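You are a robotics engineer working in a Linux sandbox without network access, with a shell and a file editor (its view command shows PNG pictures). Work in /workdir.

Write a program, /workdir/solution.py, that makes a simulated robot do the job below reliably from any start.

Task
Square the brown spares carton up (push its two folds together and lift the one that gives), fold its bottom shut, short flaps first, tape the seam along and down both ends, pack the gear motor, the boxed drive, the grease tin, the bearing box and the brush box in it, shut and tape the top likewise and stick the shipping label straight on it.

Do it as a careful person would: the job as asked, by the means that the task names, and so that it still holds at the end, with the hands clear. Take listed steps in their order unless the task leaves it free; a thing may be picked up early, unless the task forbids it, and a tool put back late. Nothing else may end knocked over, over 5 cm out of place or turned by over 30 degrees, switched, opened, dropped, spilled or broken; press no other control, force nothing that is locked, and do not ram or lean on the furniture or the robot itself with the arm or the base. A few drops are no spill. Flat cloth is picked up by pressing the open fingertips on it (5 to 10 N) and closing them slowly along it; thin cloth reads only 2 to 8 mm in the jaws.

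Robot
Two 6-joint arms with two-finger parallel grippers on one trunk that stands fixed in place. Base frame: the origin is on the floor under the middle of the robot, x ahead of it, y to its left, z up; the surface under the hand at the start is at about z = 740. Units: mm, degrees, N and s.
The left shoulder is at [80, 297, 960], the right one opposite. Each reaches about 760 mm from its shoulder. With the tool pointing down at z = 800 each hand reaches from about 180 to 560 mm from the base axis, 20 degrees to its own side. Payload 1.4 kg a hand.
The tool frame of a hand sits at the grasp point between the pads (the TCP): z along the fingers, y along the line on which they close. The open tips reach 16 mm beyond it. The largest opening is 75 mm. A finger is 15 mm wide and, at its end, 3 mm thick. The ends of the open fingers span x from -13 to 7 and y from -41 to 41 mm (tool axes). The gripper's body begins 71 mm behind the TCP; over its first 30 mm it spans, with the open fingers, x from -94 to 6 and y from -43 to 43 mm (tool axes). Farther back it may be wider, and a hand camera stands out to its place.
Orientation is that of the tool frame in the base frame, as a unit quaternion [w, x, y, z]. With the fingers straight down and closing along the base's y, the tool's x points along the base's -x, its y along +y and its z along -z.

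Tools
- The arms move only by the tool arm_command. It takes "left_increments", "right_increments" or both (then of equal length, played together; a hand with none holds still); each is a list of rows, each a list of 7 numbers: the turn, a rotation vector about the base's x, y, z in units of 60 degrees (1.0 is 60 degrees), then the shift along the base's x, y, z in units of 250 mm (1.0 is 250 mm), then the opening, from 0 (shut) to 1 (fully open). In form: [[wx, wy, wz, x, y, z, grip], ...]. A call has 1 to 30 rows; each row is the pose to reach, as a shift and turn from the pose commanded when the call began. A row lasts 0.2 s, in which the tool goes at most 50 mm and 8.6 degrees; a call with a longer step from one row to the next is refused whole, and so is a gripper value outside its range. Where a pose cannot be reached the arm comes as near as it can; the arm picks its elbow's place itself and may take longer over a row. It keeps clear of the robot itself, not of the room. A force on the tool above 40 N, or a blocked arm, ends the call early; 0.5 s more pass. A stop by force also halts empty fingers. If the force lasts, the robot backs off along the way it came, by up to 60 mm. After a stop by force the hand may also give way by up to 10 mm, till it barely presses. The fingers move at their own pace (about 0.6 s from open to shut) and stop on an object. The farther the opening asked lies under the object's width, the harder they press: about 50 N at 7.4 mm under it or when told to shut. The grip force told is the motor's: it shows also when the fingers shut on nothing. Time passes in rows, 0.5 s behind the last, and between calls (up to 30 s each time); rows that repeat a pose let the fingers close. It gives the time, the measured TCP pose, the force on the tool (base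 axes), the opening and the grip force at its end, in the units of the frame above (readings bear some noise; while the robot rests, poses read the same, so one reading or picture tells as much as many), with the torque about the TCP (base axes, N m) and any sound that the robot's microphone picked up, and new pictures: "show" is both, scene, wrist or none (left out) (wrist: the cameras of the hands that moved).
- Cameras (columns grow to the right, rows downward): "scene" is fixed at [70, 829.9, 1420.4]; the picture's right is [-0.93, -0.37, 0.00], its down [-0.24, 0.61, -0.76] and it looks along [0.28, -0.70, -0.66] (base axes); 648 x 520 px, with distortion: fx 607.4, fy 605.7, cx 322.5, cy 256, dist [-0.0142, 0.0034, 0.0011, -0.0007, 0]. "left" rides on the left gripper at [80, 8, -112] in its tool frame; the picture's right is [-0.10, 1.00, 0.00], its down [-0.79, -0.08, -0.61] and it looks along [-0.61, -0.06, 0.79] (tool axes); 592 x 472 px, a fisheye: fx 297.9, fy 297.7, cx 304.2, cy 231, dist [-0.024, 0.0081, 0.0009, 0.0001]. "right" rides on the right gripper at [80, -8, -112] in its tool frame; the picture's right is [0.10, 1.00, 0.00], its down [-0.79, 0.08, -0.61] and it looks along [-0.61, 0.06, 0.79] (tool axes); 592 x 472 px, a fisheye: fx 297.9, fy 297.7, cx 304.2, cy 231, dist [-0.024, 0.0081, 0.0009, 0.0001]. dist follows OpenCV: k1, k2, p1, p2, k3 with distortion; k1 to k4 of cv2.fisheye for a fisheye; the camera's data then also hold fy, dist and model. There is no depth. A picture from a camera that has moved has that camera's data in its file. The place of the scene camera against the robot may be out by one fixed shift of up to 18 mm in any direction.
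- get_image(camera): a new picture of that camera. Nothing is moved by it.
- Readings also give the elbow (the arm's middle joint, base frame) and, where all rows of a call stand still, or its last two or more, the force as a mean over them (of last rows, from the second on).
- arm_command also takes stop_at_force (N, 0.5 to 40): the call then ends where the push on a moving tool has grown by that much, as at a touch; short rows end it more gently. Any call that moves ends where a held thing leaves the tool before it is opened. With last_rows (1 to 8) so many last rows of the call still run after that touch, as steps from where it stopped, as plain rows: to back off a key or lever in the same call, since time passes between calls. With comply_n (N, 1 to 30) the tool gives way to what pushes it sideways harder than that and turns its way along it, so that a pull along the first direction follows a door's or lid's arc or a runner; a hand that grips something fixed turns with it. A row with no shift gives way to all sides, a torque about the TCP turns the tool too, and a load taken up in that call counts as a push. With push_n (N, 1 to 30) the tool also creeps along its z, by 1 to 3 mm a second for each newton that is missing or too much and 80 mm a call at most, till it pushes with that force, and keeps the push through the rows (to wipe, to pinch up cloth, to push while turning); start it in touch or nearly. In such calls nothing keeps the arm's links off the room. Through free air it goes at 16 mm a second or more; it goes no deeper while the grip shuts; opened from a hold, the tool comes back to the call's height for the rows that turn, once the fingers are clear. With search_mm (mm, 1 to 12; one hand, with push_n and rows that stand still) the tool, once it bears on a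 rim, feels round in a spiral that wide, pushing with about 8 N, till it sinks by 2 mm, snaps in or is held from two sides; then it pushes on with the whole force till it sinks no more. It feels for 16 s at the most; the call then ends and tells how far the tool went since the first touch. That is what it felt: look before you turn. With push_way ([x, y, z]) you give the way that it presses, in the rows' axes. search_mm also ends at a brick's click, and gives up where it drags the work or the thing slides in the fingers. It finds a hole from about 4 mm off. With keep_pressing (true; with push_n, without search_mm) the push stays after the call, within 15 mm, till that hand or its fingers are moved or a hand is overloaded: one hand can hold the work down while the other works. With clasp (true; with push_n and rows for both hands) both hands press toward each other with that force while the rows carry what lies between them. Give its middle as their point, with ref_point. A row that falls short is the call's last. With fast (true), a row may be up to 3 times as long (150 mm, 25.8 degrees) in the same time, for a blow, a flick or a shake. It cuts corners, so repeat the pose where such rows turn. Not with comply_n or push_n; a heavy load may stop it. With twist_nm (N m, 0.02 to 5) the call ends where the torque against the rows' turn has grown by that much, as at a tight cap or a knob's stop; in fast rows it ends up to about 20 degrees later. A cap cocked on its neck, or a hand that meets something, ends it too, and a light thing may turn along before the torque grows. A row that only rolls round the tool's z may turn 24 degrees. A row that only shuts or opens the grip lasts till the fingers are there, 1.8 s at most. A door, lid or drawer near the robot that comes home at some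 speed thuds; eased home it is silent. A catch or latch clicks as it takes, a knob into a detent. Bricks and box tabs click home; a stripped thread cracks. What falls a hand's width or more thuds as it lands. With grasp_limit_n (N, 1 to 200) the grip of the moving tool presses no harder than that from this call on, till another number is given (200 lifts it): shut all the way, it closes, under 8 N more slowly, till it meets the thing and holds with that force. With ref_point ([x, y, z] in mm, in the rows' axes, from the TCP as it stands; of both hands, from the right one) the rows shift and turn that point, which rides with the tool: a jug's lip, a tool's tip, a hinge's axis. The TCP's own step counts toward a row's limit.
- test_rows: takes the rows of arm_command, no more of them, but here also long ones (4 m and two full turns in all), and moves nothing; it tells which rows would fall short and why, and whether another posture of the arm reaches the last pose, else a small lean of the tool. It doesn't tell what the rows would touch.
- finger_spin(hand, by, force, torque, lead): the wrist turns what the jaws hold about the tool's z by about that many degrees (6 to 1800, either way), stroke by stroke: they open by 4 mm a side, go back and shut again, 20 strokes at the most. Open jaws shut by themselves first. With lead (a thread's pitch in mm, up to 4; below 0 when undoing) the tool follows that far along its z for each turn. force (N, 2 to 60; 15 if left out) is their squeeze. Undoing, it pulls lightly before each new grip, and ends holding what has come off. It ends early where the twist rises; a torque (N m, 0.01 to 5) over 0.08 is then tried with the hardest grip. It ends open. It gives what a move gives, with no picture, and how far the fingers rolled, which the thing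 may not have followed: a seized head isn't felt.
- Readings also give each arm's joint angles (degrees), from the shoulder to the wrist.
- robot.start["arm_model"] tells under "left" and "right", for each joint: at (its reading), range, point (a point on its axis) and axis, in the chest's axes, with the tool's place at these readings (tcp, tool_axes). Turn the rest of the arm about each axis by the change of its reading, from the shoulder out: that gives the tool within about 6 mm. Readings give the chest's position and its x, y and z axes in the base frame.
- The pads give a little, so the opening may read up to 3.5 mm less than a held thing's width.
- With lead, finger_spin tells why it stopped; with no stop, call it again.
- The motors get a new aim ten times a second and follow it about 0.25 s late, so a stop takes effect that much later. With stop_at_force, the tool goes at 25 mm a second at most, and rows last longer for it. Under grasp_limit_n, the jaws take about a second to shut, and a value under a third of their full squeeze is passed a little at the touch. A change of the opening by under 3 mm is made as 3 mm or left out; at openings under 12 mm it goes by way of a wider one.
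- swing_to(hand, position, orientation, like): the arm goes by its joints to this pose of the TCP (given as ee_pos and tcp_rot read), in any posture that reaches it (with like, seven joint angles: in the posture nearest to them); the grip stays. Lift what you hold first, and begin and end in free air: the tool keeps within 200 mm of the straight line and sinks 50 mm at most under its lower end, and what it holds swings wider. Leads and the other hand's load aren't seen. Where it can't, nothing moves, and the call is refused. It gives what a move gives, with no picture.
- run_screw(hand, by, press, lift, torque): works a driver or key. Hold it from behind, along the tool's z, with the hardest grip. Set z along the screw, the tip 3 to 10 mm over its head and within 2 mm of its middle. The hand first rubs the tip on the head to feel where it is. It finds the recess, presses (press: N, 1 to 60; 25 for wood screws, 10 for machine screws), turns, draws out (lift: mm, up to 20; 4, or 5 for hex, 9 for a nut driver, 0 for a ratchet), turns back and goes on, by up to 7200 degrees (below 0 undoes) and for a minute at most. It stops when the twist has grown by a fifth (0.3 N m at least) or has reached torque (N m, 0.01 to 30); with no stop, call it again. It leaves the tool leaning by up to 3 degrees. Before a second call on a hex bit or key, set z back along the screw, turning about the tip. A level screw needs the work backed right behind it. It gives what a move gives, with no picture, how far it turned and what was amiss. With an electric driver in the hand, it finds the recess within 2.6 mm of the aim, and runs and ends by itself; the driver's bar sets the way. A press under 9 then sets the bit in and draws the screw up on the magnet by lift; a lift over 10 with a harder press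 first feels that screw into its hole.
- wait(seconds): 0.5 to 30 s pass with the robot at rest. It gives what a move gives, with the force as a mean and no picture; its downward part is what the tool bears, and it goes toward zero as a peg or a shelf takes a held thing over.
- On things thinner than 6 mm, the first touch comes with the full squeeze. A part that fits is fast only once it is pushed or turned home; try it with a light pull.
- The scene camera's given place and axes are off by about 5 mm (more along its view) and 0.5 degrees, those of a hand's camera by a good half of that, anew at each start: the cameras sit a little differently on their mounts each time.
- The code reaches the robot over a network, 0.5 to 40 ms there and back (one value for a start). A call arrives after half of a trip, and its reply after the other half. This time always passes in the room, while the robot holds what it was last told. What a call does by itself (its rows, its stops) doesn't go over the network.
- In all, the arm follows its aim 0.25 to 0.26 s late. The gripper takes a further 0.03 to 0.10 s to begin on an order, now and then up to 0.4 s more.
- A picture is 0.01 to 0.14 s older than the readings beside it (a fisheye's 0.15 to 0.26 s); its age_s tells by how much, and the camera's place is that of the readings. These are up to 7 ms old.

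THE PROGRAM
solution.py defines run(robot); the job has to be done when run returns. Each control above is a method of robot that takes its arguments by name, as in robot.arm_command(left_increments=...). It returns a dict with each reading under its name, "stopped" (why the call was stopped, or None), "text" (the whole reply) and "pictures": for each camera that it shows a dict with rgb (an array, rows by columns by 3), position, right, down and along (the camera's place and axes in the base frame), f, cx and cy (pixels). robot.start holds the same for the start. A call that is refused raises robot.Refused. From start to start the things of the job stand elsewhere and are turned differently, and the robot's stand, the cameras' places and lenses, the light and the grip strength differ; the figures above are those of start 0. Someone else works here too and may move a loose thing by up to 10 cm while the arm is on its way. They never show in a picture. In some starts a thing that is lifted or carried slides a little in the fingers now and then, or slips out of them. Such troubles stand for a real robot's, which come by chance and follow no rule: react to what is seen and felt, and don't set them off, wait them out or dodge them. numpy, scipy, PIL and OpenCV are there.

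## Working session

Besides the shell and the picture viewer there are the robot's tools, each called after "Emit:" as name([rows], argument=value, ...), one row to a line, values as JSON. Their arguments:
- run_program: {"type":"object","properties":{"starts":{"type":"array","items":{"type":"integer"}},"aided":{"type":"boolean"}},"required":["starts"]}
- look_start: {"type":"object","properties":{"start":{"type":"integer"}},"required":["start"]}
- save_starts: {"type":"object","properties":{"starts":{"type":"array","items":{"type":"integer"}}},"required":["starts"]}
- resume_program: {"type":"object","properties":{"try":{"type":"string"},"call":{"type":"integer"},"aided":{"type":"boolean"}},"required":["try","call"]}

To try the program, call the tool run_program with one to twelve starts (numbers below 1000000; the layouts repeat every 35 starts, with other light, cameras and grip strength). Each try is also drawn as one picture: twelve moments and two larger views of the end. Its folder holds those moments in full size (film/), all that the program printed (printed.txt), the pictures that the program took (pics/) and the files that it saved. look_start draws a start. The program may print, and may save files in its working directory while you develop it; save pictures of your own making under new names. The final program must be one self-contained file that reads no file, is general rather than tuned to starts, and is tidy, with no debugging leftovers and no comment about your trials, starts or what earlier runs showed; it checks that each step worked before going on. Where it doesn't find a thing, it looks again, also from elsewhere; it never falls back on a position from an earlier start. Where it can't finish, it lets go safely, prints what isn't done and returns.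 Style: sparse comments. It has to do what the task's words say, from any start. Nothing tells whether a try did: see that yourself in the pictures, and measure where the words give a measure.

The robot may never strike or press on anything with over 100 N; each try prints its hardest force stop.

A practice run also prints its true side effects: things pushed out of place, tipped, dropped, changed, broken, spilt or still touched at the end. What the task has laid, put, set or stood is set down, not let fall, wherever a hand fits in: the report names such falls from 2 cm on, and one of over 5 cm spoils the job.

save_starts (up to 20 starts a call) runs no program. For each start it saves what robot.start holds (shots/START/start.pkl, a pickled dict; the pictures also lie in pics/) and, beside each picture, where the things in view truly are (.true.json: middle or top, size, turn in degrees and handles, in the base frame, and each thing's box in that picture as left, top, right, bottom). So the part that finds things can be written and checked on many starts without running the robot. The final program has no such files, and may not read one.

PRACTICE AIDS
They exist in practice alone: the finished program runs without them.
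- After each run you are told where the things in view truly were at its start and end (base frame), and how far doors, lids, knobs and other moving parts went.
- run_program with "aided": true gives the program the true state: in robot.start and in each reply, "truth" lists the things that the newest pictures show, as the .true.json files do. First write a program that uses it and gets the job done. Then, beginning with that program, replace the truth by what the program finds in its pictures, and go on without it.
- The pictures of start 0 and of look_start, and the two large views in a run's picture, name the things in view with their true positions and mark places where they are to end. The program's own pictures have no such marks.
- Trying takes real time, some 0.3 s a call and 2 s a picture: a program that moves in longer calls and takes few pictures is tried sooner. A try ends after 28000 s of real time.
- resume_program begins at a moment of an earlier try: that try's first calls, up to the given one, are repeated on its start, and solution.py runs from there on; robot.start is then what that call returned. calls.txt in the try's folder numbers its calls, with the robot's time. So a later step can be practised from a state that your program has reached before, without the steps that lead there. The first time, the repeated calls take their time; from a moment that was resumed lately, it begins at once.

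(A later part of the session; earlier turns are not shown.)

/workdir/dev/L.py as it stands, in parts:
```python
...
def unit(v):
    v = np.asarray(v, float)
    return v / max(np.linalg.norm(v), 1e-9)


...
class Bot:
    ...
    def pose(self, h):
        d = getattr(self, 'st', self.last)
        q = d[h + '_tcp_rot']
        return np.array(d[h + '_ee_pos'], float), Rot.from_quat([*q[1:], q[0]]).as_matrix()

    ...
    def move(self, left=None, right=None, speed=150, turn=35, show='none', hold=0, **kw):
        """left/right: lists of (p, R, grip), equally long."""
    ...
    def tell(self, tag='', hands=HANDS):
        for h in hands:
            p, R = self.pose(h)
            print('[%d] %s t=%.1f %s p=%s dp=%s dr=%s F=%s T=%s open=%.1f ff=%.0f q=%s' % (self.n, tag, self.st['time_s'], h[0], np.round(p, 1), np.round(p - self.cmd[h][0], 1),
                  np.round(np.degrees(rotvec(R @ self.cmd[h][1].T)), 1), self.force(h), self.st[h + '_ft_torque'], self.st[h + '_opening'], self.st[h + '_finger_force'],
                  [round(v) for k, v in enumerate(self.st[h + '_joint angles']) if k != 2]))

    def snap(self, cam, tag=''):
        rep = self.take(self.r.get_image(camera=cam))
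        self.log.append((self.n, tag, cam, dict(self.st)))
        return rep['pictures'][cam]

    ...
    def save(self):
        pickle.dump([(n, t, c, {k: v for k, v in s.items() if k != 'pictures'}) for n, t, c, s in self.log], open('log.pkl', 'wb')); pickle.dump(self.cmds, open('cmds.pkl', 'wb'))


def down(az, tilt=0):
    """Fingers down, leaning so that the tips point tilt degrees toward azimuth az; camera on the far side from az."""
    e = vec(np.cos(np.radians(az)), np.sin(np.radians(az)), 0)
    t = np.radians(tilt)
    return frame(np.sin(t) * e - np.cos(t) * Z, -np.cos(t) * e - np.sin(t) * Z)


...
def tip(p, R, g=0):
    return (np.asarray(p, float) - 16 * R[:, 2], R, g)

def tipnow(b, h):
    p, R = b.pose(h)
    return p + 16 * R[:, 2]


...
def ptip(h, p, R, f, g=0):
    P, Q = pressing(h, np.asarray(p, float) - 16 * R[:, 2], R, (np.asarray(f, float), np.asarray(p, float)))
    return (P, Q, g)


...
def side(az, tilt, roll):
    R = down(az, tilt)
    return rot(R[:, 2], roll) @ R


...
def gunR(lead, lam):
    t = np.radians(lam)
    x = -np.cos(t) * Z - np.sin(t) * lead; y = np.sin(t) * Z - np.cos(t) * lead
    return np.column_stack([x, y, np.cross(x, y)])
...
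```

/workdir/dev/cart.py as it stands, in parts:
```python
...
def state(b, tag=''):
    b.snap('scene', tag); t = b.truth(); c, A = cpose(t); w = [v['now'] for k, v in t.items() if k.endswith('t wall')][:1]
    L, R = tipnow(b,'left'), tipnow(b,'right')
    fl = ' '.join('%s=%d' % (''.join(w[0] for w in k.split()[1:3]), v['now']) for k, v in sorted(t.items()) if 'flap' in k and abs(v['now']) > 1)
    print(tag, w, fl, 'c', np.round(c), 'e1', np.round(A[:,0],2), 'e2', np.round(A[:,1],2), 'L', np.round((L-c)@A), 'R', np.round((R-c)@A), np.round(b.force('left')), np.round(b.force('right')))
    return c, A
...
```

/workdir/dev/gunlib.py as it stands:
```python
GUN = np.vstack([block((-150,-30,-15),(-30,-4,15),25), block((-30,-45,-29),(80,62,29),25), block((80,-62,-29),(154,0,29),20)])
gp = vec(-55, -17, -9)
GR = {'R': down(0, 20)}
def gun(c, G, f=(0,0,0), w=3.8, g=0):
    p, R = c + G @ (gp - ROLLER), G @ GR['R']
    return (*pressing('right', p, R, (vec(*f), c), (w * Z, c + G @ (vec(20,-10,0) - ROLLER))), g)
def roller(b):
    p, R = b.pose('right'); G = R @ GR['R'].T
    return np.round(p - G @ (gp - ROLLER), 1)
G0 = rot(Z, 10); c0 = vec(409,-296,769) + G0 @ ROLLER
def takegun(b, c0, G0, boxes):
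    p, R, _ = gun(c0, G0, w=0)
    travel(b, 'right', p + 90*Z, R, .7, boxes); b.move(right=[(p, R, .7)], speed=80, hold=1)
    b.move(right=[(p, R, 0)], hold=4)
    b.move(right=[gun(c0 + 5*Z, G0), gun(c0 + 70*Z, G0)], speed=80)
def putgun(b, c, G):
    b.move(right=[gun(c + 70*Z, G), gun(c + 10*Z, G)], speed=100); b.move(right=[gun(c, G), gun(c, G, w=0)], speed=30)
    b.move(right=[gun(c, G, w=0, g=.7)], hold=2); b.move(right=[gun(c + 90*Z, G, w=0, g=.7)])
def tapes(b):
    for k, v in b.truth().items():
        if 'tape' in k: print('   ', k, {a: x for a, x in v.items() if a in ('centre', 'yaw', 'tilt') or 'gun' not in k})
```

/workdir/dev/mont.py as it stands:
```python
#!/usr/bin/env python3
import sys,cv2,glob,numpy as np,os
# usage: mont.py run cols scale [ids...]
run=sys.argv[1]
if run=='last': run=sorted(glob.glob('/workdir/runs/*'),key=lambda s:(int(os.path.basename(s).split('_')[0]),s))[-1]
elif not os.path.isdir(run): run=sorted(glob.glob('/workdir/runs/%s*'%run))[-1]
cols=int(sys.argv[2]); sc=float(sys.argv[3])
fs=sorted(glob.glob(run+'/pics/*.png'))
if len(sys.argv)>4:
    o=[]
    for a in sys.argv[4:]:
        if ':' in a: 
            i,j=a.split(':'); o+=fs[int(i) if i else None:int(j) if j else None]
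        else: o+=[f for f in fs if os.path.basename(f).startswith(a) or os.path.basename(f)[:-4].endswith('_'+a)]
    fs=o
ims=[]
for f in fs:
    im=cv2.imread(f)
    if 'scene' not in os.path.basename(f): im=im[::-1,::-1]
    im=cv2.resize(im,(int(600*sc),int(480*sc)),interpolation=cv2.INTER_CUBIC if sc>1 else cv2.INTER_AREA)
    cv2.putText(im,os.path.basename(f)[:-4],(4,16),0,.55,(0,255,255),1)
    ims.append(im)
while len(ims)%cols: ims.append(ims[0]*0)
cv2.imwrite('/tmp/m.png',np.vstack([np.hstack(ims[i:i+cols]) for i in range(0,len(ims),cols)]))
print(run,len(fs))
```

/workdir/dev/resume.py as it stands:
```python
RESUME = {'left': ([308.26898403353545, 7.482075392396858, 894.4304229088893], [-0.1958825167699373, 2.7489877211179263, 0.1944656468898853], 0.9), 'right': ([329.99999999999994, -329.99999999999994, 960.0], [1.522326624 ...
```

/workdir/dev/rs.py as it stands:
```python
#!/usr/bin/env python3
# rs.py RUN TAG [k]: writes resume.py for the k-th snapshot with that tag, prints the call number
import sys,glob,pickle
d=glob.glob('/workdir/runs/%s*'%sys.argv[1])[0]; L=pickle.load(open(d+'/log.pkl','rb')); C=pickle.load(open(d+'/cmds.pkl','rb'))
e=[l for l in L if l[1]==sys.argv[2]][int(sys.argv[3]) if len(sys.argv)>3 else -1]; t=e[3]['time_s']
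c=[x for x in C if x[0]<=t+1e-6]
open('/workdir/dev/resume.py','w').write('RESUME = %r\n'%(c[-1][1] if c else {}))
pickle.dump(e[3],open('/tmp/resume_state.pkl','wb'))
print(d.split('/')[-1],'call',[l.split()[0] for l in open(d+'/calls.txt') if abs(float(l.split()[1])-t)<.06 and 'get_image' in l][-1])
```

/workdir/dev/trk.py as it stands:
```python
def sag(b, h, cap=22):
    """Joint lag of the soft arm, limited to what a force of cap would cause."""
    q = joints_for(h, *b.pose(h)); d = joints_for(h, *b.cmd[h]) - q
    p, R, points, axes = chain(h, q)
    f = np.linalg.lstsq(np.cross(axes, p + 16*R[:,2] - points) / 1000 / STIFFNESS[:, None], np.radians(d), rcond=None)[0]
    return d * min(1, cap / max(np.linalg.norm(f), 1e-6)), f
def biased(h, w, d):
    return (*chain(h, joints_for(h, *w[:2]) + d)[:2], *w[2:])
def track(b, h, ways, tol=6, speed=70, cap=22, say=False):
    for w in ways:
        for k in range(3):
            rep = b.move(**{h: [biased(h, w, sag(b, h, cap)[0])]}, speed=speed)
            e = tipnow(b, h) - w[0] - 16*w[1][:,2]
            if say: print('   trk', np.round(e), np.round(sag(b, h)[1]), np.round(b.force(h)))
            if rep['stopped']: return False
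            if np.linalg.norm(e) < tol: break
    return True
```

Emit:
resume_program(try="042_start5", call=149, aided=true)

```text
start 5: the program ran to its end; ended at 375 s after 29 calls; force stops 0; side effects: so carton back bottom is still touched; so carton front bottom is still touched; so gun is still touched; picture: runs/043_start5/film.png
truly, at the start (base frame, mm): brown spares carton middle [385.0, 80.0, 742.0], turned -90.0 degrees; gear motor middle [311.0, -405.0, 760.0], turned -94.0 degrees; brown spares carton inside top [340.0, 80.0, 823.0], turned -90.0 degrees; boxed drive middle [587.0, 87.0, 756.0], turned -173.0 degrees; grease tin middle [374.0, -472.0, 760.0], turned 178.0 degrees; bearing box middle [252.0, 440.0, 754.0], turned -60.0 degrees; brush box middle [502.0, 400.0, 751.0], turned -91.0 degrees; shipping label middle [505.0, 295.0, 815.0], turned -90.0 degrees; label feeder middle [531.0, 295.0, 777.0], turned -90.0 degrees; brown spares carton left wall middle [385.0, 115.0, 748.0], turned to 2.0 degrees (shut 90.0, open 0.0); red tape gun middle [409.0, -296.0, 769.0], turned 10.0 degrees; brown spares carton left bottom flap middle [298.0, 115.0, 748.0], turned to 0.0 degrees (shut 90.0, open 0.0); brown spares carton left top flap middle [472.0, 115.0, 748.0], turned to 0.0 degrees (shut 90.0, open 0.0); brown spares carton front bottom flap middle [294.0, 80.0, 742.0], turned to 0.0 degrees (shut 90.0, open 0.0); brown spares carton front top flap middle [476.0, 80.0, 742.0], turned to 0.0 degrees (shut 90.0, open 0.0); brown spares carton right bottom flap middle [298.0, -115.0, 745.0], turned to -0.0 degrees (shut 90.0, open 0.0)
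truly, at the end (base frame, mm): brown spares carton middle [387.0, 85.0, 877.0], turned -169.0 degrees; gear motor middle [311.0, -405.0, 760.0], turned -94.0 degrees; brown spares carton inside top [401.0, 4.0, 922.0], turned -169.0 degrees; boxed drive middle [587.0, 87.0, 756.0], turned -173.0 degrees; grease tin middle [374.0, -472.0, 760.0], turned 178.0 degrees; bearing box middle [252.0, 440.0, 754.0], turned -60.0 degrees; brush box middle [502.0, 400.0, 751.0], turned -91.0 degrees; shipping label middle [505.0, 295.0, 815.0], turned -90.0 degrees; brown spares carton right bottom flap middle [326.0, -11.0, 920.0], turned to 90.0 degrees (shut 90.0, open 0.0); brown spares carton right wall middle [288.0, -18.0, 871.0], turned to 89.8 degrees (shut 90.0, open 0.0); red tape gun middle [534.0, 12.0, 1070.0], turned 4.0 degrees; brown spares carton back bottom flap middle [408.0, -37.0, 928.0], turned to 90.2 degrees (shut 90.0, open 0.0); brown spares carton front bottom flap middle [393.0, 44.0, 927.0], turned to 90.3 degrees (shut 90.0, open 0.0); brown spares carton back wall middle [418.0, -76.0, 877.0], turned to 90.2 degrees (shut 90.0, open 0.0); brown spares carton right top flap middle [293.0, -17.0, 784.0], turned to 0.0 degrees (shut 90.0, open 0.0); brown spares carton left bottom flap middle [475.0, 18.0, 928.0], turned to 90.0 degrees (shut 90.0, open 0.0)
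truly, parts that move: brown spares carton left wall turns from 90 (shut) to 0 (open) degrees: 2 at the start, 2 to 89.8 on the way, 89.8 at the end; brown spares carton left bottom flap turns from 90 (shut) to 0 (open) degrees: 0 at the start, 0 to 90 on the way, 90 at the end; brown spares carton left top flap turns from 90 (shut) to 0 (open) degrees: 0 at the start, 0 to 0 on the way, 0 at the end; brown spares carton front bottom flap turns from 90 (shut) to 0 (open) degrees: 0 at the start, 0 to 90.3 on the way, 90.3 at the end; brown spares carton front top flap turns from 90 (shut) to 0 (open) degrees: 0 at the start, -0.1 to 0.9 on the way, 0.9 at the end; brown spares carton right bottom flap turns from 90 (shut) to 0 (open) degrees: -0 at the start, -0 to 90 on the way, 90 at the end; brown spares carton back bottom flap turns from 90 (shut) to 0 (open) degrees: 34.1 at the start, 21.4 to 90.3 on the way, 90.2 at the end; brown spares carton back wall turns from 90 (shut) to 0 (open) degrees: 89.4 at the start, 89.4 to 90.2 on the way, 90.2 at the end
 [89.9] bb=90 fb=90 lb=90 rb=90 c [411.   7. 871.] e1 [-0.98 -0.21 -0.  ] e2 [ 0. -0. -1.] L [ 79. -55.   1.] R [143. -75. 313.] [-0.  0. 13.] [ 1.  1. -0.]
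parked [89.9] bb=90 fb=90 lb=90 rb=90 c [411.   7. 871.] e1 [-0.98 -0.21 -0.  ] e2 [ 0. -0. -1.] L [ 79. -55.   1.] R [171.  35. 196.] [-1.  0. 14.] [-1. -0. -2.]
    red tape gun {'centre': [336.0, -249.0, 769.0], 'yaw': -47.0, 'tilt': 0}
taken [89.8] bb=90 fb=90 lb=90 rb=90 c [411.   8. 871.] e1 [-0.98 -0.21 -0.  ] e2 [ 0. -0. -1.] L [ 79. -55.   1.] R [173.  58. 194.] [-2.  0. 14.] [-0. -1. -5.]
    red tape gun {'centre': [331.0, -252.0, 835.0], 'yaw': -47.0, 'tilt': 2}
[ 399.4 -379.4  838.9] [ 400. -377.  769.] 21.8
before [89.8] bb=90 fb=90 lb=90 rb=90 c [411.   8. 871.] e1 [-0.98 -0.21 -0.  ] e2 [ 0. -0. -1.] L [ 79. -55.   1.] R [-139. -209.  -25.] [-0. -0. 14.] [-2. -1. -4.]
    roller [144.   1. -43.]
    red tape gun {'centre': [571.0, 37.0, 1022.0], 'yaw': 7.0, 'tilt': 89}
wall [89.8] bb=90 fb=90 lb=90 rb=90 c [411.   8. 871.] e1 [-0.98 -0.21 -0.  ] e2 [ 0. -0. -1.] L [ 79. -55.   1.] R [-130. -207.  -27.] [-2. -1. 14.] [ 5.  3. -4.]
    roller [139.   3. -45.]
    red tape gun {'centre': [566.0, 34.0, 1019.0], 'yaw': 6.0, 'tilt': 89}
up [89.8] bb=90 fb=90 lb=90 rb=90 c [411.   7. 871.] e1 [-0.98 -0.21 -0.  ] e2 [ 0.  0. -1.] L [ 78. -55.   1.] R [-121. -247.  -26.] [-2. -0. 15.] [ 5.  2. -5.]
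    roller [139.   2.  -5.]
    red tape gun {'centre': [560.0, 31.0, 1059.0], 'yaw': 8.0, 'tilt': 89}
top [89.8] bb=90 fb=90 lb=90 rb=90 c [403.   4. 877.] e1 [-0.98 -0.19 -0.05] e2 [ 0.05  0.01 -1.  ] L [ 77. -55.   1.] R [-109. -241.  -19.] [-4. -2. 20.] [ 5.  1. -5.]
    roller [126. -12.   4.]
    red tape gun {'centre': [535.0, 12.0, 1070.0], 'yaw': 4.0, 'tilt': 89}
```

```bash
cd /workdir; python3 dev/mont.py last 3 .85 -5: 2>/dev/null || python3 - <<'E'
E
ls runs/043_start5/pics/*.png | tail -4
```

```text
/workdir/runs/043_start5 5
runs/043_start5/pics/212_scene.png
runs/043_start5/pics/214_scene.png
runs/043_start5/pics/215_left.png
runs/043_start5/pics/216_right.png
```

View /tmp/m.png

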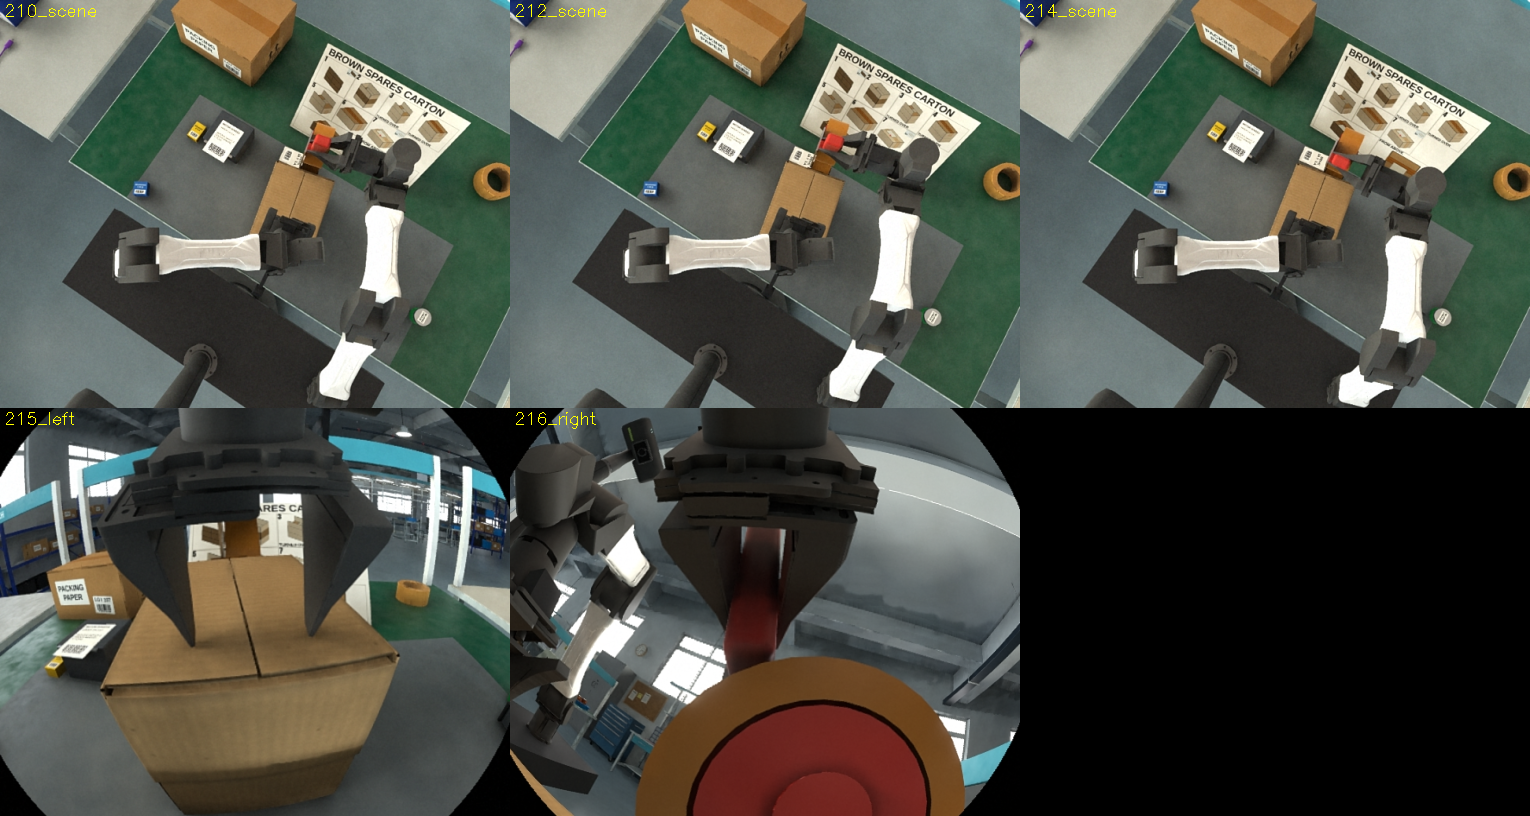

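```bash
cd /workdir/dev; ./rs.py 043 up; cat > e19.py <<'E'
def run(robot):
    b = Bot(robot); H = 925; GR['R'] = down(180, 0)
    c, A = state(b); u = -unit(A[:,0]*[1,1,0]); v = np.cross(Z, u); c[2] = 0
    at = lambda s, z, lam, f=(0,0,0): gun(c + s*u + (H + z)*Z, gunR(-u, lam), f)
    def see(tag):
        state(b, tag); r = roller(b) - c; print('    roller', np.round([r @ u, r @ v, r[2] - H])); tapes(b)
    b.move(right=[at(131, 28, 18, -4*u)], speed=40); see('over')
    b.move(right=[at(105, 25, 18), at(100, 12.5, 18, -6*Z)], speed=40); see('on')
    b.move(right=[at(50, 12.5, 10, -6*Z)], speed=40); see('top')
    b.snap('left'); b.save()
E
./mk.sh sq.py cart.py trk.py gunlib.py resume.py e19.py; python3 dry.py r | grep -v 'roller\|e1\|gun'
```

```text
043_start5 call 174
```

Emit:
resume_program(try="043_start5", call=174, aided=true)

```text
start 5: the program ran to its end; ended at 377 s after 8 calls; force stops 0; side effects: so carton back bottom is still touched; so carton front bottom is still touched; so gun is still touched; picture: runs/044_start5/film.png
truly, at the start (base frame, mm): brown spares carton middle [385.0, 80.0, 742.0], turned -90.0 degrees; gear motor middle [311.0, -405.0, 760.0], turned -94.0 degrees; brown spares carton inside top [340.0, 80.0, 823.0], turned -90.0 degrees; boxed drive middle [587.0, 87.0, 756.0], turned -173.0 degrees; grease tin middle [374.0, -472.0, 760.0], turned 178.0 degrees; bearing box middle [252.0, 440.0, 754.0], turned -60.0 degrees; brush box middle [502.0, 400.0, 751.0], turned -91.0 degrees; shipping label middle [505.0, 295.0, 815.0], turned -90.0 degrees; label feeder middle [531.0, 295.0, 777.0], turned -90.0 degrees; brown spares carton left wall middle [385.0, 115.0, 748.0], turned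 to 2.0 degrees (shut 90.0, open 0.0); red tape gun middle [409.0, -296.0, 769.0], turned 10.0 degrees; brown spares carton left bottom flap middle [298.0, 115.0, 748.0], turned to 0.0 degrees (shut 90.0, open 0.0); brown spares carton left top flap middle [472.0, 115.0, 748.0], turned to 0.0 degrees (shut 90.0, open 0.0); brown spares carton front bottom flap middle [294.0, 80.0, 742.0], turned to 0.0 degrees (shut 90.0, open 0.0); brown spares carton front top flap middle [476.0, 80.0, 742.0], turned to 0.0 degrees (shut 90.0, open 0.0); brown spares carton right bottom flap middle [298.0, -115.0, 745.0], turned to -0.0 degrees (shut 90.0, open 0.0)
truly, at the end (base frame, mm): brown spares carton middle [394.0, 88.0, 871.0], turned -168.0 degrees; gear motor middle [311.0, -405.0, 760.0], turned -94.0 degrees; brown spares carton inside top [411.0, 8.0, 916.0], turned -168.0 degrees; boxed drive middle [587.0, 87.0, 756.0], turned -173.0 degrees; grease tin middle [374.0, -472.0, 760.0], turned 178.0 degrees; bearing box middle [252.0, 440.0, 754.0], turned -60.0 degrees; brush box middle [502.0, 400.0, 751.0], turned -91.0 degrees; shipping label middle [505.0, 295.0, 815.0], turned -90.0 degrees; brown spares carton right bottom flap middle [337.0, -9.0, 918.0], turned to 90.0 degrees (shut 90.0, open 0.0); brown spares carton right wall middle [297.0, -17.0, 871.0], turned to 89.8 degrees (shut 90.0, open 0.0); red tape gun middle [488.0, 19.0, 1084.0], turned 26.0 degrees; brown spares carton back bottom flap middle [420.0, -33.0, 922.0], turned to 90.3 degrees (shut 90.0, open 0.0); brown spares carton front bottom flap middle [403.0, 48.0, 922.0], turned to 90.3 degrees (shut 90.0, open 0.0); brown spares carton back wall middle [429.0, -72.0, 871.0], turned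 to 90.2 degrees (shut 90.0, open 0.0); brown spares carton right top flap middle [297.0, -17.0, 784.0], turned to 0.0 degrees (shut 90.0, open 0.0); brown spares carton left bottom flap middle [486.0, 24.0, 918.0], turned to 90.0 degrees (shut 90.0, open 0.0)
truly, parts that move: brown spares carton left wall turns from 90 (shut) to 0 (open) degrees: 2 at the start, 2 to 2 on the way, 2 at the end; brown spares carton left bottom flap turns from 90 (shut) to 0 (open) degrees: 0 at the start, 0 to 90 on the way, 90 at the end; brown spares carton left top flap turns from 90 (shut) to 0 (open) degrees: 0 at the start, 0 to 0 on the way, 0 at the end; brown spares carton front bottom flap turns from 90 (shut) to 0 (open) degrees: 0 at the start, 0 to 90.3 on the way, 90.3 at the end; brown spares carton front top flap turns from 90 (shut) to 0 (open) degrees: 0 at the start, 0 to 0 on the way, 0 at the end; brown spares carton right bottom flap turns from 90 (shut) to 0 (open) degrees: -0 at the start, -0 to 90 on the way, 90 at the end; brown spares carton right wall turns from 90 (shut) to 0 (open) degrees: 89.9 at the start, 89.8 to 89.9 on the way, 89.8 at the end; brown spares carton back bottom flap turns from 90 (shut) to 0 (open) degrees: 90.2 at the start, 90.2 to 90.3 on the way, 90.3 at the end
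 [89.8] bb=90 fb=90 lb=90 rb=90 c [411.   8. 872.] e1 [-0.98 -0.21 -0.  ] e2 [ 0. -0. -1.] L [ 79. -55.   1.] R [-123. -245.  -24.] [ 0. -0. 15.] [ 5.  2. -5.]
over [89.8] bb=90 fb=90 lb=90 rb=90 c [411.   8. 871.] e1 [-0.98 -0.21  0.  ] e2 [-0. -0. -1.] L [ 79. -55.   1.] R [ -86. -270.  -29.] [-0. -1. 12.] [ 1. -0. -2.]
    roller [88.  3. 18.]
    red tape gun {'centre': [518.0, 32.0, 1082.0], 'yaw': 33.0, 'tilt': 92}
on [89.8] bb=90 fb=90 lb=90 rb=90 c [411.   8. 871.] e1 [-0.98 -0.21  0.  ] e2 [-0. -0. -1.] L [ 78. -55.   1.] R [ -71. -268.  -25.] [-1. -2. 14.] [ 1. -1.  5.]
    roller [103.   2.  18.]
    red tape gun {'centre': [511.0, 28.0, 1086.0], 'yaw': 23.0, 'tilt': 92}
top [89.8] bb=90 fb=90 lb=90 rb=90 c [411.   8. 871.] e1 [-0.98 -0.21  0.  ] e2 [-0. -0. -1.] L [ 79. -55.   1.] R [ -52. -270.  -24.] [-1. -1. 13.] [3. 2. 4.]
    roller [62. -0. 17.]
    red tape gun {'centre': [488.0, 19.0, 1084.0], 'yaw': 26.0, 'tilt': 92}
```

```bash
cd /workdir; python3 dev/mont.py last 2 1.1 -2:
```

```text
/workdir/runs/044_start5 2
```

View /tmp/m.png

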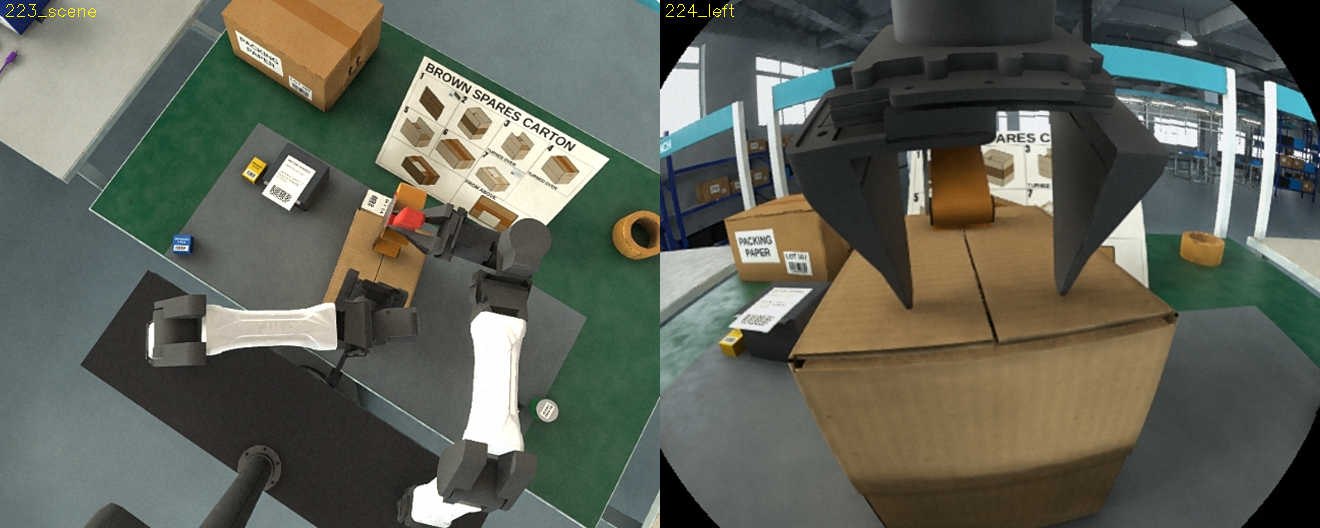

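```bash
cd /workdir/dev; ./rs.py 044 top; python3 - <<'E'
s=open('e19.py').read()
s=s[:s.index("    b.move(right=[at(131, 28")]+"""    b.move(right=[at(20, 12.5, 10, -6*Z)], speed=40); see('top')
    b.move(right=[at(20, 50, 0)], speed=40); see('lift'); b.tell()
    b.snap('left'); b.save()
"""
open('e20.py','w').write(s)
E
./mk.sh sq.py cart.py trk.py gunlib.py resume.py e20.py; python3 dry.py r | grep -v 'roller\|e1\|gun\|open='
```

```text
044_start5 call 182
```

Emit:
resume_program(try="044_start5", call=182, aided=true)

```text
start 5: the program ran to its end; ended at 381 s after 6 calls; force stops 0; side effects: so carton back bottom is still touched; so carton front bottom is still touched; so gun is still touched; picture: runs/045_start5/film.png
truly, at the start (base frame, mm): brown spares carton middle [385.0, 80.0, 742.0], turned -90.0 degrees; gear motor middle [311.0, -405.0, 760.0], turned -94.0 degrees; brown spares carton inside top [340.0, 80.0, 823.0], turned -90.0 degrees; boxed drive middle [587.0, 87.0, 756.0], turned -173.0 degrees; grease tin middle [374.0, -472.0, 760.0], turned 178.0 degrees; bearing box middle [252.0, 440.0, 754.0], turned -60.0 degrees; brush box middle [502.0, 400.0, 751.0], turned -91.0 degrees; shipping label middle [505.0, 295.0, 815.0], turned -90.0 degrees; label feeder middle [531.0, 295.0, 777.0], turned -90.0 degrees; brown spares carton left wall middle [385.0, 115.0, 748.0], turned to 2.0 degrees (shut 90.0, open 0.0); red tape gun middle [409.0, -296.0, 769.0], turned 10.0 degrees; brown spares carton left bottom flap middle [298.0, 115.0, 748.0], turned to 0.0 degrees (shut 90.0, open 0.0); brown spares carton left top flap middle [472.0, 115.0, 748.0], turned to 0.0 degrees (shut 90.0, open 0.0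); brown spares carton front bottom flap middle [294.0, 80.0, 742.0], turned to 0.0 degrees (shut 90.0, open 0.0); brown spares carton front top flap middle [476.0, 80.0, 742.0], turned to 0.0 degrees (shut 90.0, open 0.0); brown spares carton right bottom flap middle [298.0, -115.0, 745.0], turned to -0.0 degrees (shut 90.0, open 0.0)
truly, at the end (base frame, mm): brown spares carton middle [394.0, 88.0, 871.0], turned -168.0 degrees; gear motor middle [311.0, -405.0, 760.0], turned -94.0 degrees; brown spares carton inside top [411.0, 8.0, 916.0], turned -168.0 degrees; boxed drive middle [587.0, 87.0, 756.0], turned -173.0 degrees; grease tin middle [374.0, -472.0, 760.0], turned 178.0 degrees; bearing box middle [252.0, 440.0, 754.0], turned -60.0 degrees; brush box middle [502.0, 400.0, 751.0], turned -91.0 degrees; shipping label middle [505.0, 295.0, 815.0], turned -90.0 degrees; brown spares carton right bottom flap middle [337.0, -9.0, 918.0], turned to 90.0 degrees (shut 90.0, open 0.0); brown spares carton right wall middle [297.0, -17.0, 871.0], turned to 89.8 degrees (shut 90.0, open 0.0); red tape gun middle [474.0, 21.0, 1109.0], turned 161.0 degrees; brown spares carton back bottom flap middle [420.0, -33.0, 922.0], turned to 90.3 degrees (shut 90.0, open 0.0); brown spares carton front bottom flap middle [403.0, 48.0, 922.0], turned to 90.3 degrees (shut 90.0, open 0.0); brown spares carton back wall middle [429.0, -72.0, 871.0], turned to 90.2 degrees (shut 90.0, open 0.0); brown spares carton right top flap middle [297.0, -17.0, 784.0], turned to 0.0 degrees (shut 90.0, open 0.0); brown spares carton left bottom flap middle [486.0, 24.0, 918.0], turned to 90.0 degrees (shut 90.0, open 0.0)
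truly, parts that move: brown spares carton left wall turns from 90 (shut) to 0 (open) degrees: 2 at the start, 2 to 2 on the way, 2 at the end; brown spares carton left bottom flap turns from 90 (shut) to 0 (open) degrees: 0 at the start, 0 to 90 on the way, 90 at the end; brown spares carton left top flap turns from 90 (shut) to 0 (open) degrees: 0 at the start, 0 to 0 on the way, 0 at the end; brown spares carton front bottom flap turns from 90 (shut) to 0 (open) degrees: 0 at the start, 0 to 90.3 on the way, 90.3 at the end; brown spares carton front top flap turns from 90 (shut) to 0 (open) degrees: 0 at the start, 0 to 0 on the way, 0 at the end; brown spares carton right bottom flap turns from 90 (shut) to 0 (open) degrees: -0 at the start, -0 to 90 on the way, 90 at the end; brown spares carton right wall turns from 90 (shut) to 0 (open) degrees: 89.8 at the start, 89.8 to 89.8 on the way, 89.8 at the end; brown spares carton back bottom flap turns from 90 (shut) to 0 (open) degrees: 90.3 at the start, 90.3 to 90.3 on the way, 90.3 at the end
 [89.8] bb=90 fb=90 lb=90 rb=90 c [411.   8. 871.] e1 [-0.98 -0.21  0.  ] e2 [-0. -0. -1.] L [ 79. -55.   1.] R [ -52. -270.  -23.] [ 0. -0. 14.] [3. 2. 3.]
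top [89.8] bb=90 fb=90 lb=90 rb=90 c [411.   8. 871.] e1 [-0.98 -0.21  0.  ] e2 [-0. -0. -1.] L [ 79. -55.   1.] R [ -24. -269.  -23.] [-1. -1. 13.] [2. 0. 4.]
    roller [33. -1. 17.]
    red tape gun {'centre': [461.0, 12.0, 1084.0], 'yaw': 26.0, 'tilt': 92}
lift [89.8] bb=90 fb=90 lb=90 rb=90 c [411.   8. 871.] e1 [-0.98 -0.21  0.  ] e2 [-0. -0. -1.] L [ 79. -55.   1.] R [ -52. -300.  -26.] [-1. -0. 14.] [-2. -2. -4.]
    roller [19.  2. 50.]
    red tape gun {'centre': [474.0, 21.0, 1109.0], 'yaw': 161.0, 'tilt': 92}
[5]  t=381.2 l p=[327.1 -11.3 940.5] dp=[ 18.8 -18.8  46.1] dr=[-5.3 -7.6  0.4] F=[-0.8 -0.3 14.4] T=[0.1, -0.04, -0.03] open=66.8 ff=0 q=[55, 23, 87, 57, 116, 62]
[5]  t=381.2 r p=[ 460.4   28.5 1171.2] dp=[  2.1   1.8 -20.4] dr=[-1.5  4.5 -0.4] F=[-2.2 -1.5 -4.1] T=[0.01, 0.01, 0.01] open=21.8 ff=52 q=[21, 27, 73, -11, 9, 1]
```

```bash
cd /workdir; python3 - <<'E'
import cv2,glob,numpy as np
d=sorted(glob.glob('runs/*'))[-1]; f=sorted(glob.glob(d+'/pics/*.png'))
a=cv2.imread(f[-2])[150:330,300:500]; b=cv2.imread(f[-1])[::-1,::-1][110:290,180:380]
cv2.imwrite('/tmp/m.png',cv2.resize(np.hstack([a,b]),None,fx=3,fy=3,interpolation=cv2.INTER_CUBIC))
E
```

```text
(no output)
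```

View /tmp/m.png

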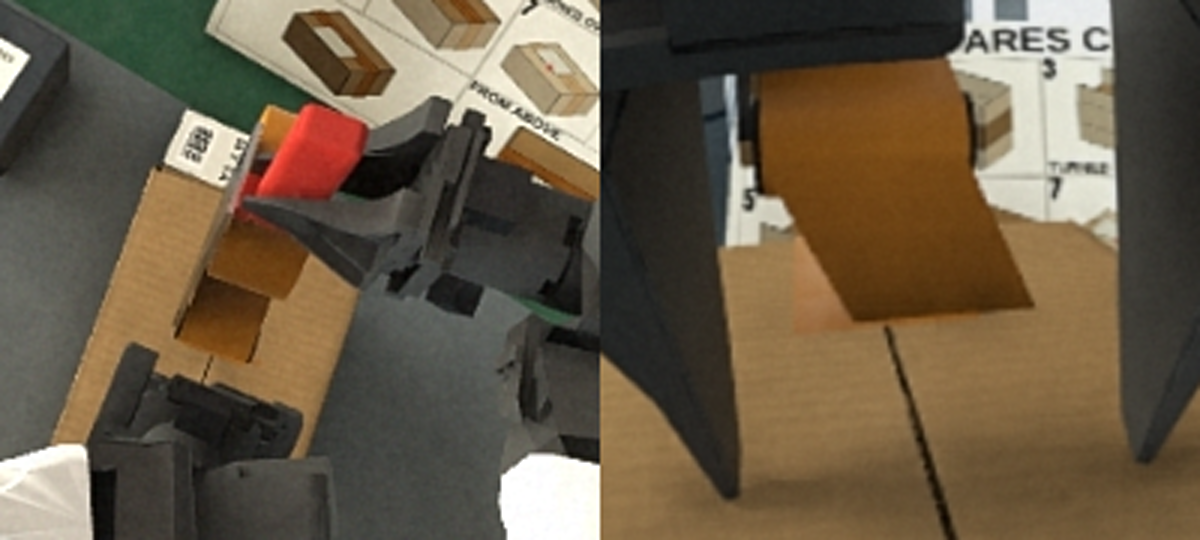

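```bash
cd /workdir/dev
./rs.py 045 top; python3 - <<'E'
s=open('e19.py').read()
s=s[:s.index("    b.move(right=[at(131, 28")]+"""    T = tipnow(b, 'left'); R = b.pose('left')[1]; RS = side(-60, 45, 0)
    b.move(left=[tip(T + 15*Z, R, .9)], speed=40); see('off')
    b.move(left=[tip(T + 30*Z + 150*v, R, 0), tip(c + 40*u + 150*v + (H + 40)*Z, RS, 0)], speed=120)
    b.move(right=[at(-40, 12.5, 35, -6*Z), at(-90, 12.5, 50, -6*Z)], speed=40); see('near')
    P = c + 20*u + 50*v + H*Z
    b.move(left=[tip(P + 20*Z, RS), tip(P, RS), ptip('left', P, RS, -13*Z)], speed=70); see('pinned')
    b.move(right=[at(-112, 15, 52, -4*Z), at(-130, 10, 52, -2*Z), at(-130, -5, 52, 2*u)], speed=30); see('corner')
    b.move(right=[at(-126, -20, 52, 4*u), at(-126, -48, 52, 4*u)], speed=30); see('down')
    for lam in (38, 28, 18):
        b.move(right=[at(-126, -48, lam, 4*u)], speed=30, turn=15); see('cut%d' % lam)
    b.move(right=[at(-165, -48, 30), at(-175, 0, 40)], speed=50); see('away')
    b.snap('left'); b.snap('right'); b.save()
"""
open('e21.py','w').write(s)
E
./mk.sh sq.py cart.py trk.py gunlib.py resume.py e21.py; python3 dry.py r | grep -v 'roller\|e1\|gun\|open='
```

```text
045_start5 call 185
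```

```bash
cd /workdir; ls dev; wc -l dev/*.py | tail -60; ls runs | tail -5
```

```text
L.py
camerr.py
cart.py
dry.py
e1.py
e10.py
e11.py
e12.py
e13.py
e14.py
e15.py
e16.py
e17.py
e18.py
e19.py
e2.py
e20.py
e21.py
e3.py
e4.py
e5.py
e6.py
e7.py
e8.py
e9.py
fold.py
geo.py
gunlib.py
kin.py
lay.py
lib0.py
mk.sh
mont.py
opt.py
optl.py
plan.py
pr.sh
resume.py
rs.py
s1.py
s2.py
s3.py
s4.py
s5.py
s6.py
s7.py
shape.py
sil.py
sq.py
top.py
trk.py
  545 dev/L.py
   32 dev/camerr.py
   92 dev/cart.py
   26 dev/dry.py
   23 dev/e1.py
   27 dev/e10.py
    6 dev/e11.py
   33 dev/e12.py
   19 dev/e13.py
   12 dev/e14.py
   12 dev/e15.py
   11 dev/e16.py
   19 dev/e17.py
   18 dev/e18.py
   10 dev/e19.py
   17 dev/e2.py
    9 dev/e20.py
   18 dev/e21.py
   19 dev/e3.py
   11 dev/e4.py
   24 dev/e5.py
   18 dev/e6.py
   26 dev/e7.py
   17 dev/e8.py
    8 dev/e9.py
   31 dev/fold.py
   31 dev/geo.py
   21 dev/gunlib.py
   91 dev/kin.py
   25 dev/lay.py
  193 dev/lib0.py
   25 dev/mont.py
   15 dev/opt.py
   40 dev/optl.py
   96 dev/plan.py
    1 dev/resume.py
    9 dev/rs.py
   22 dev/s1.py
   13 dev/s2.py
   21 dev/s3.py
   19 dev/s4.py
   18 dev/s5.py
   27 dev/s6.py
   21 dev/s7.py
   43 dev/shape.py
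   18 dev/sil.py
   30 dev/sq.py
   13 dev/top.py
   17 dev/trk.py
 1892 total
041_start5
042_start5
043_start5
044_start5
045_start5
```

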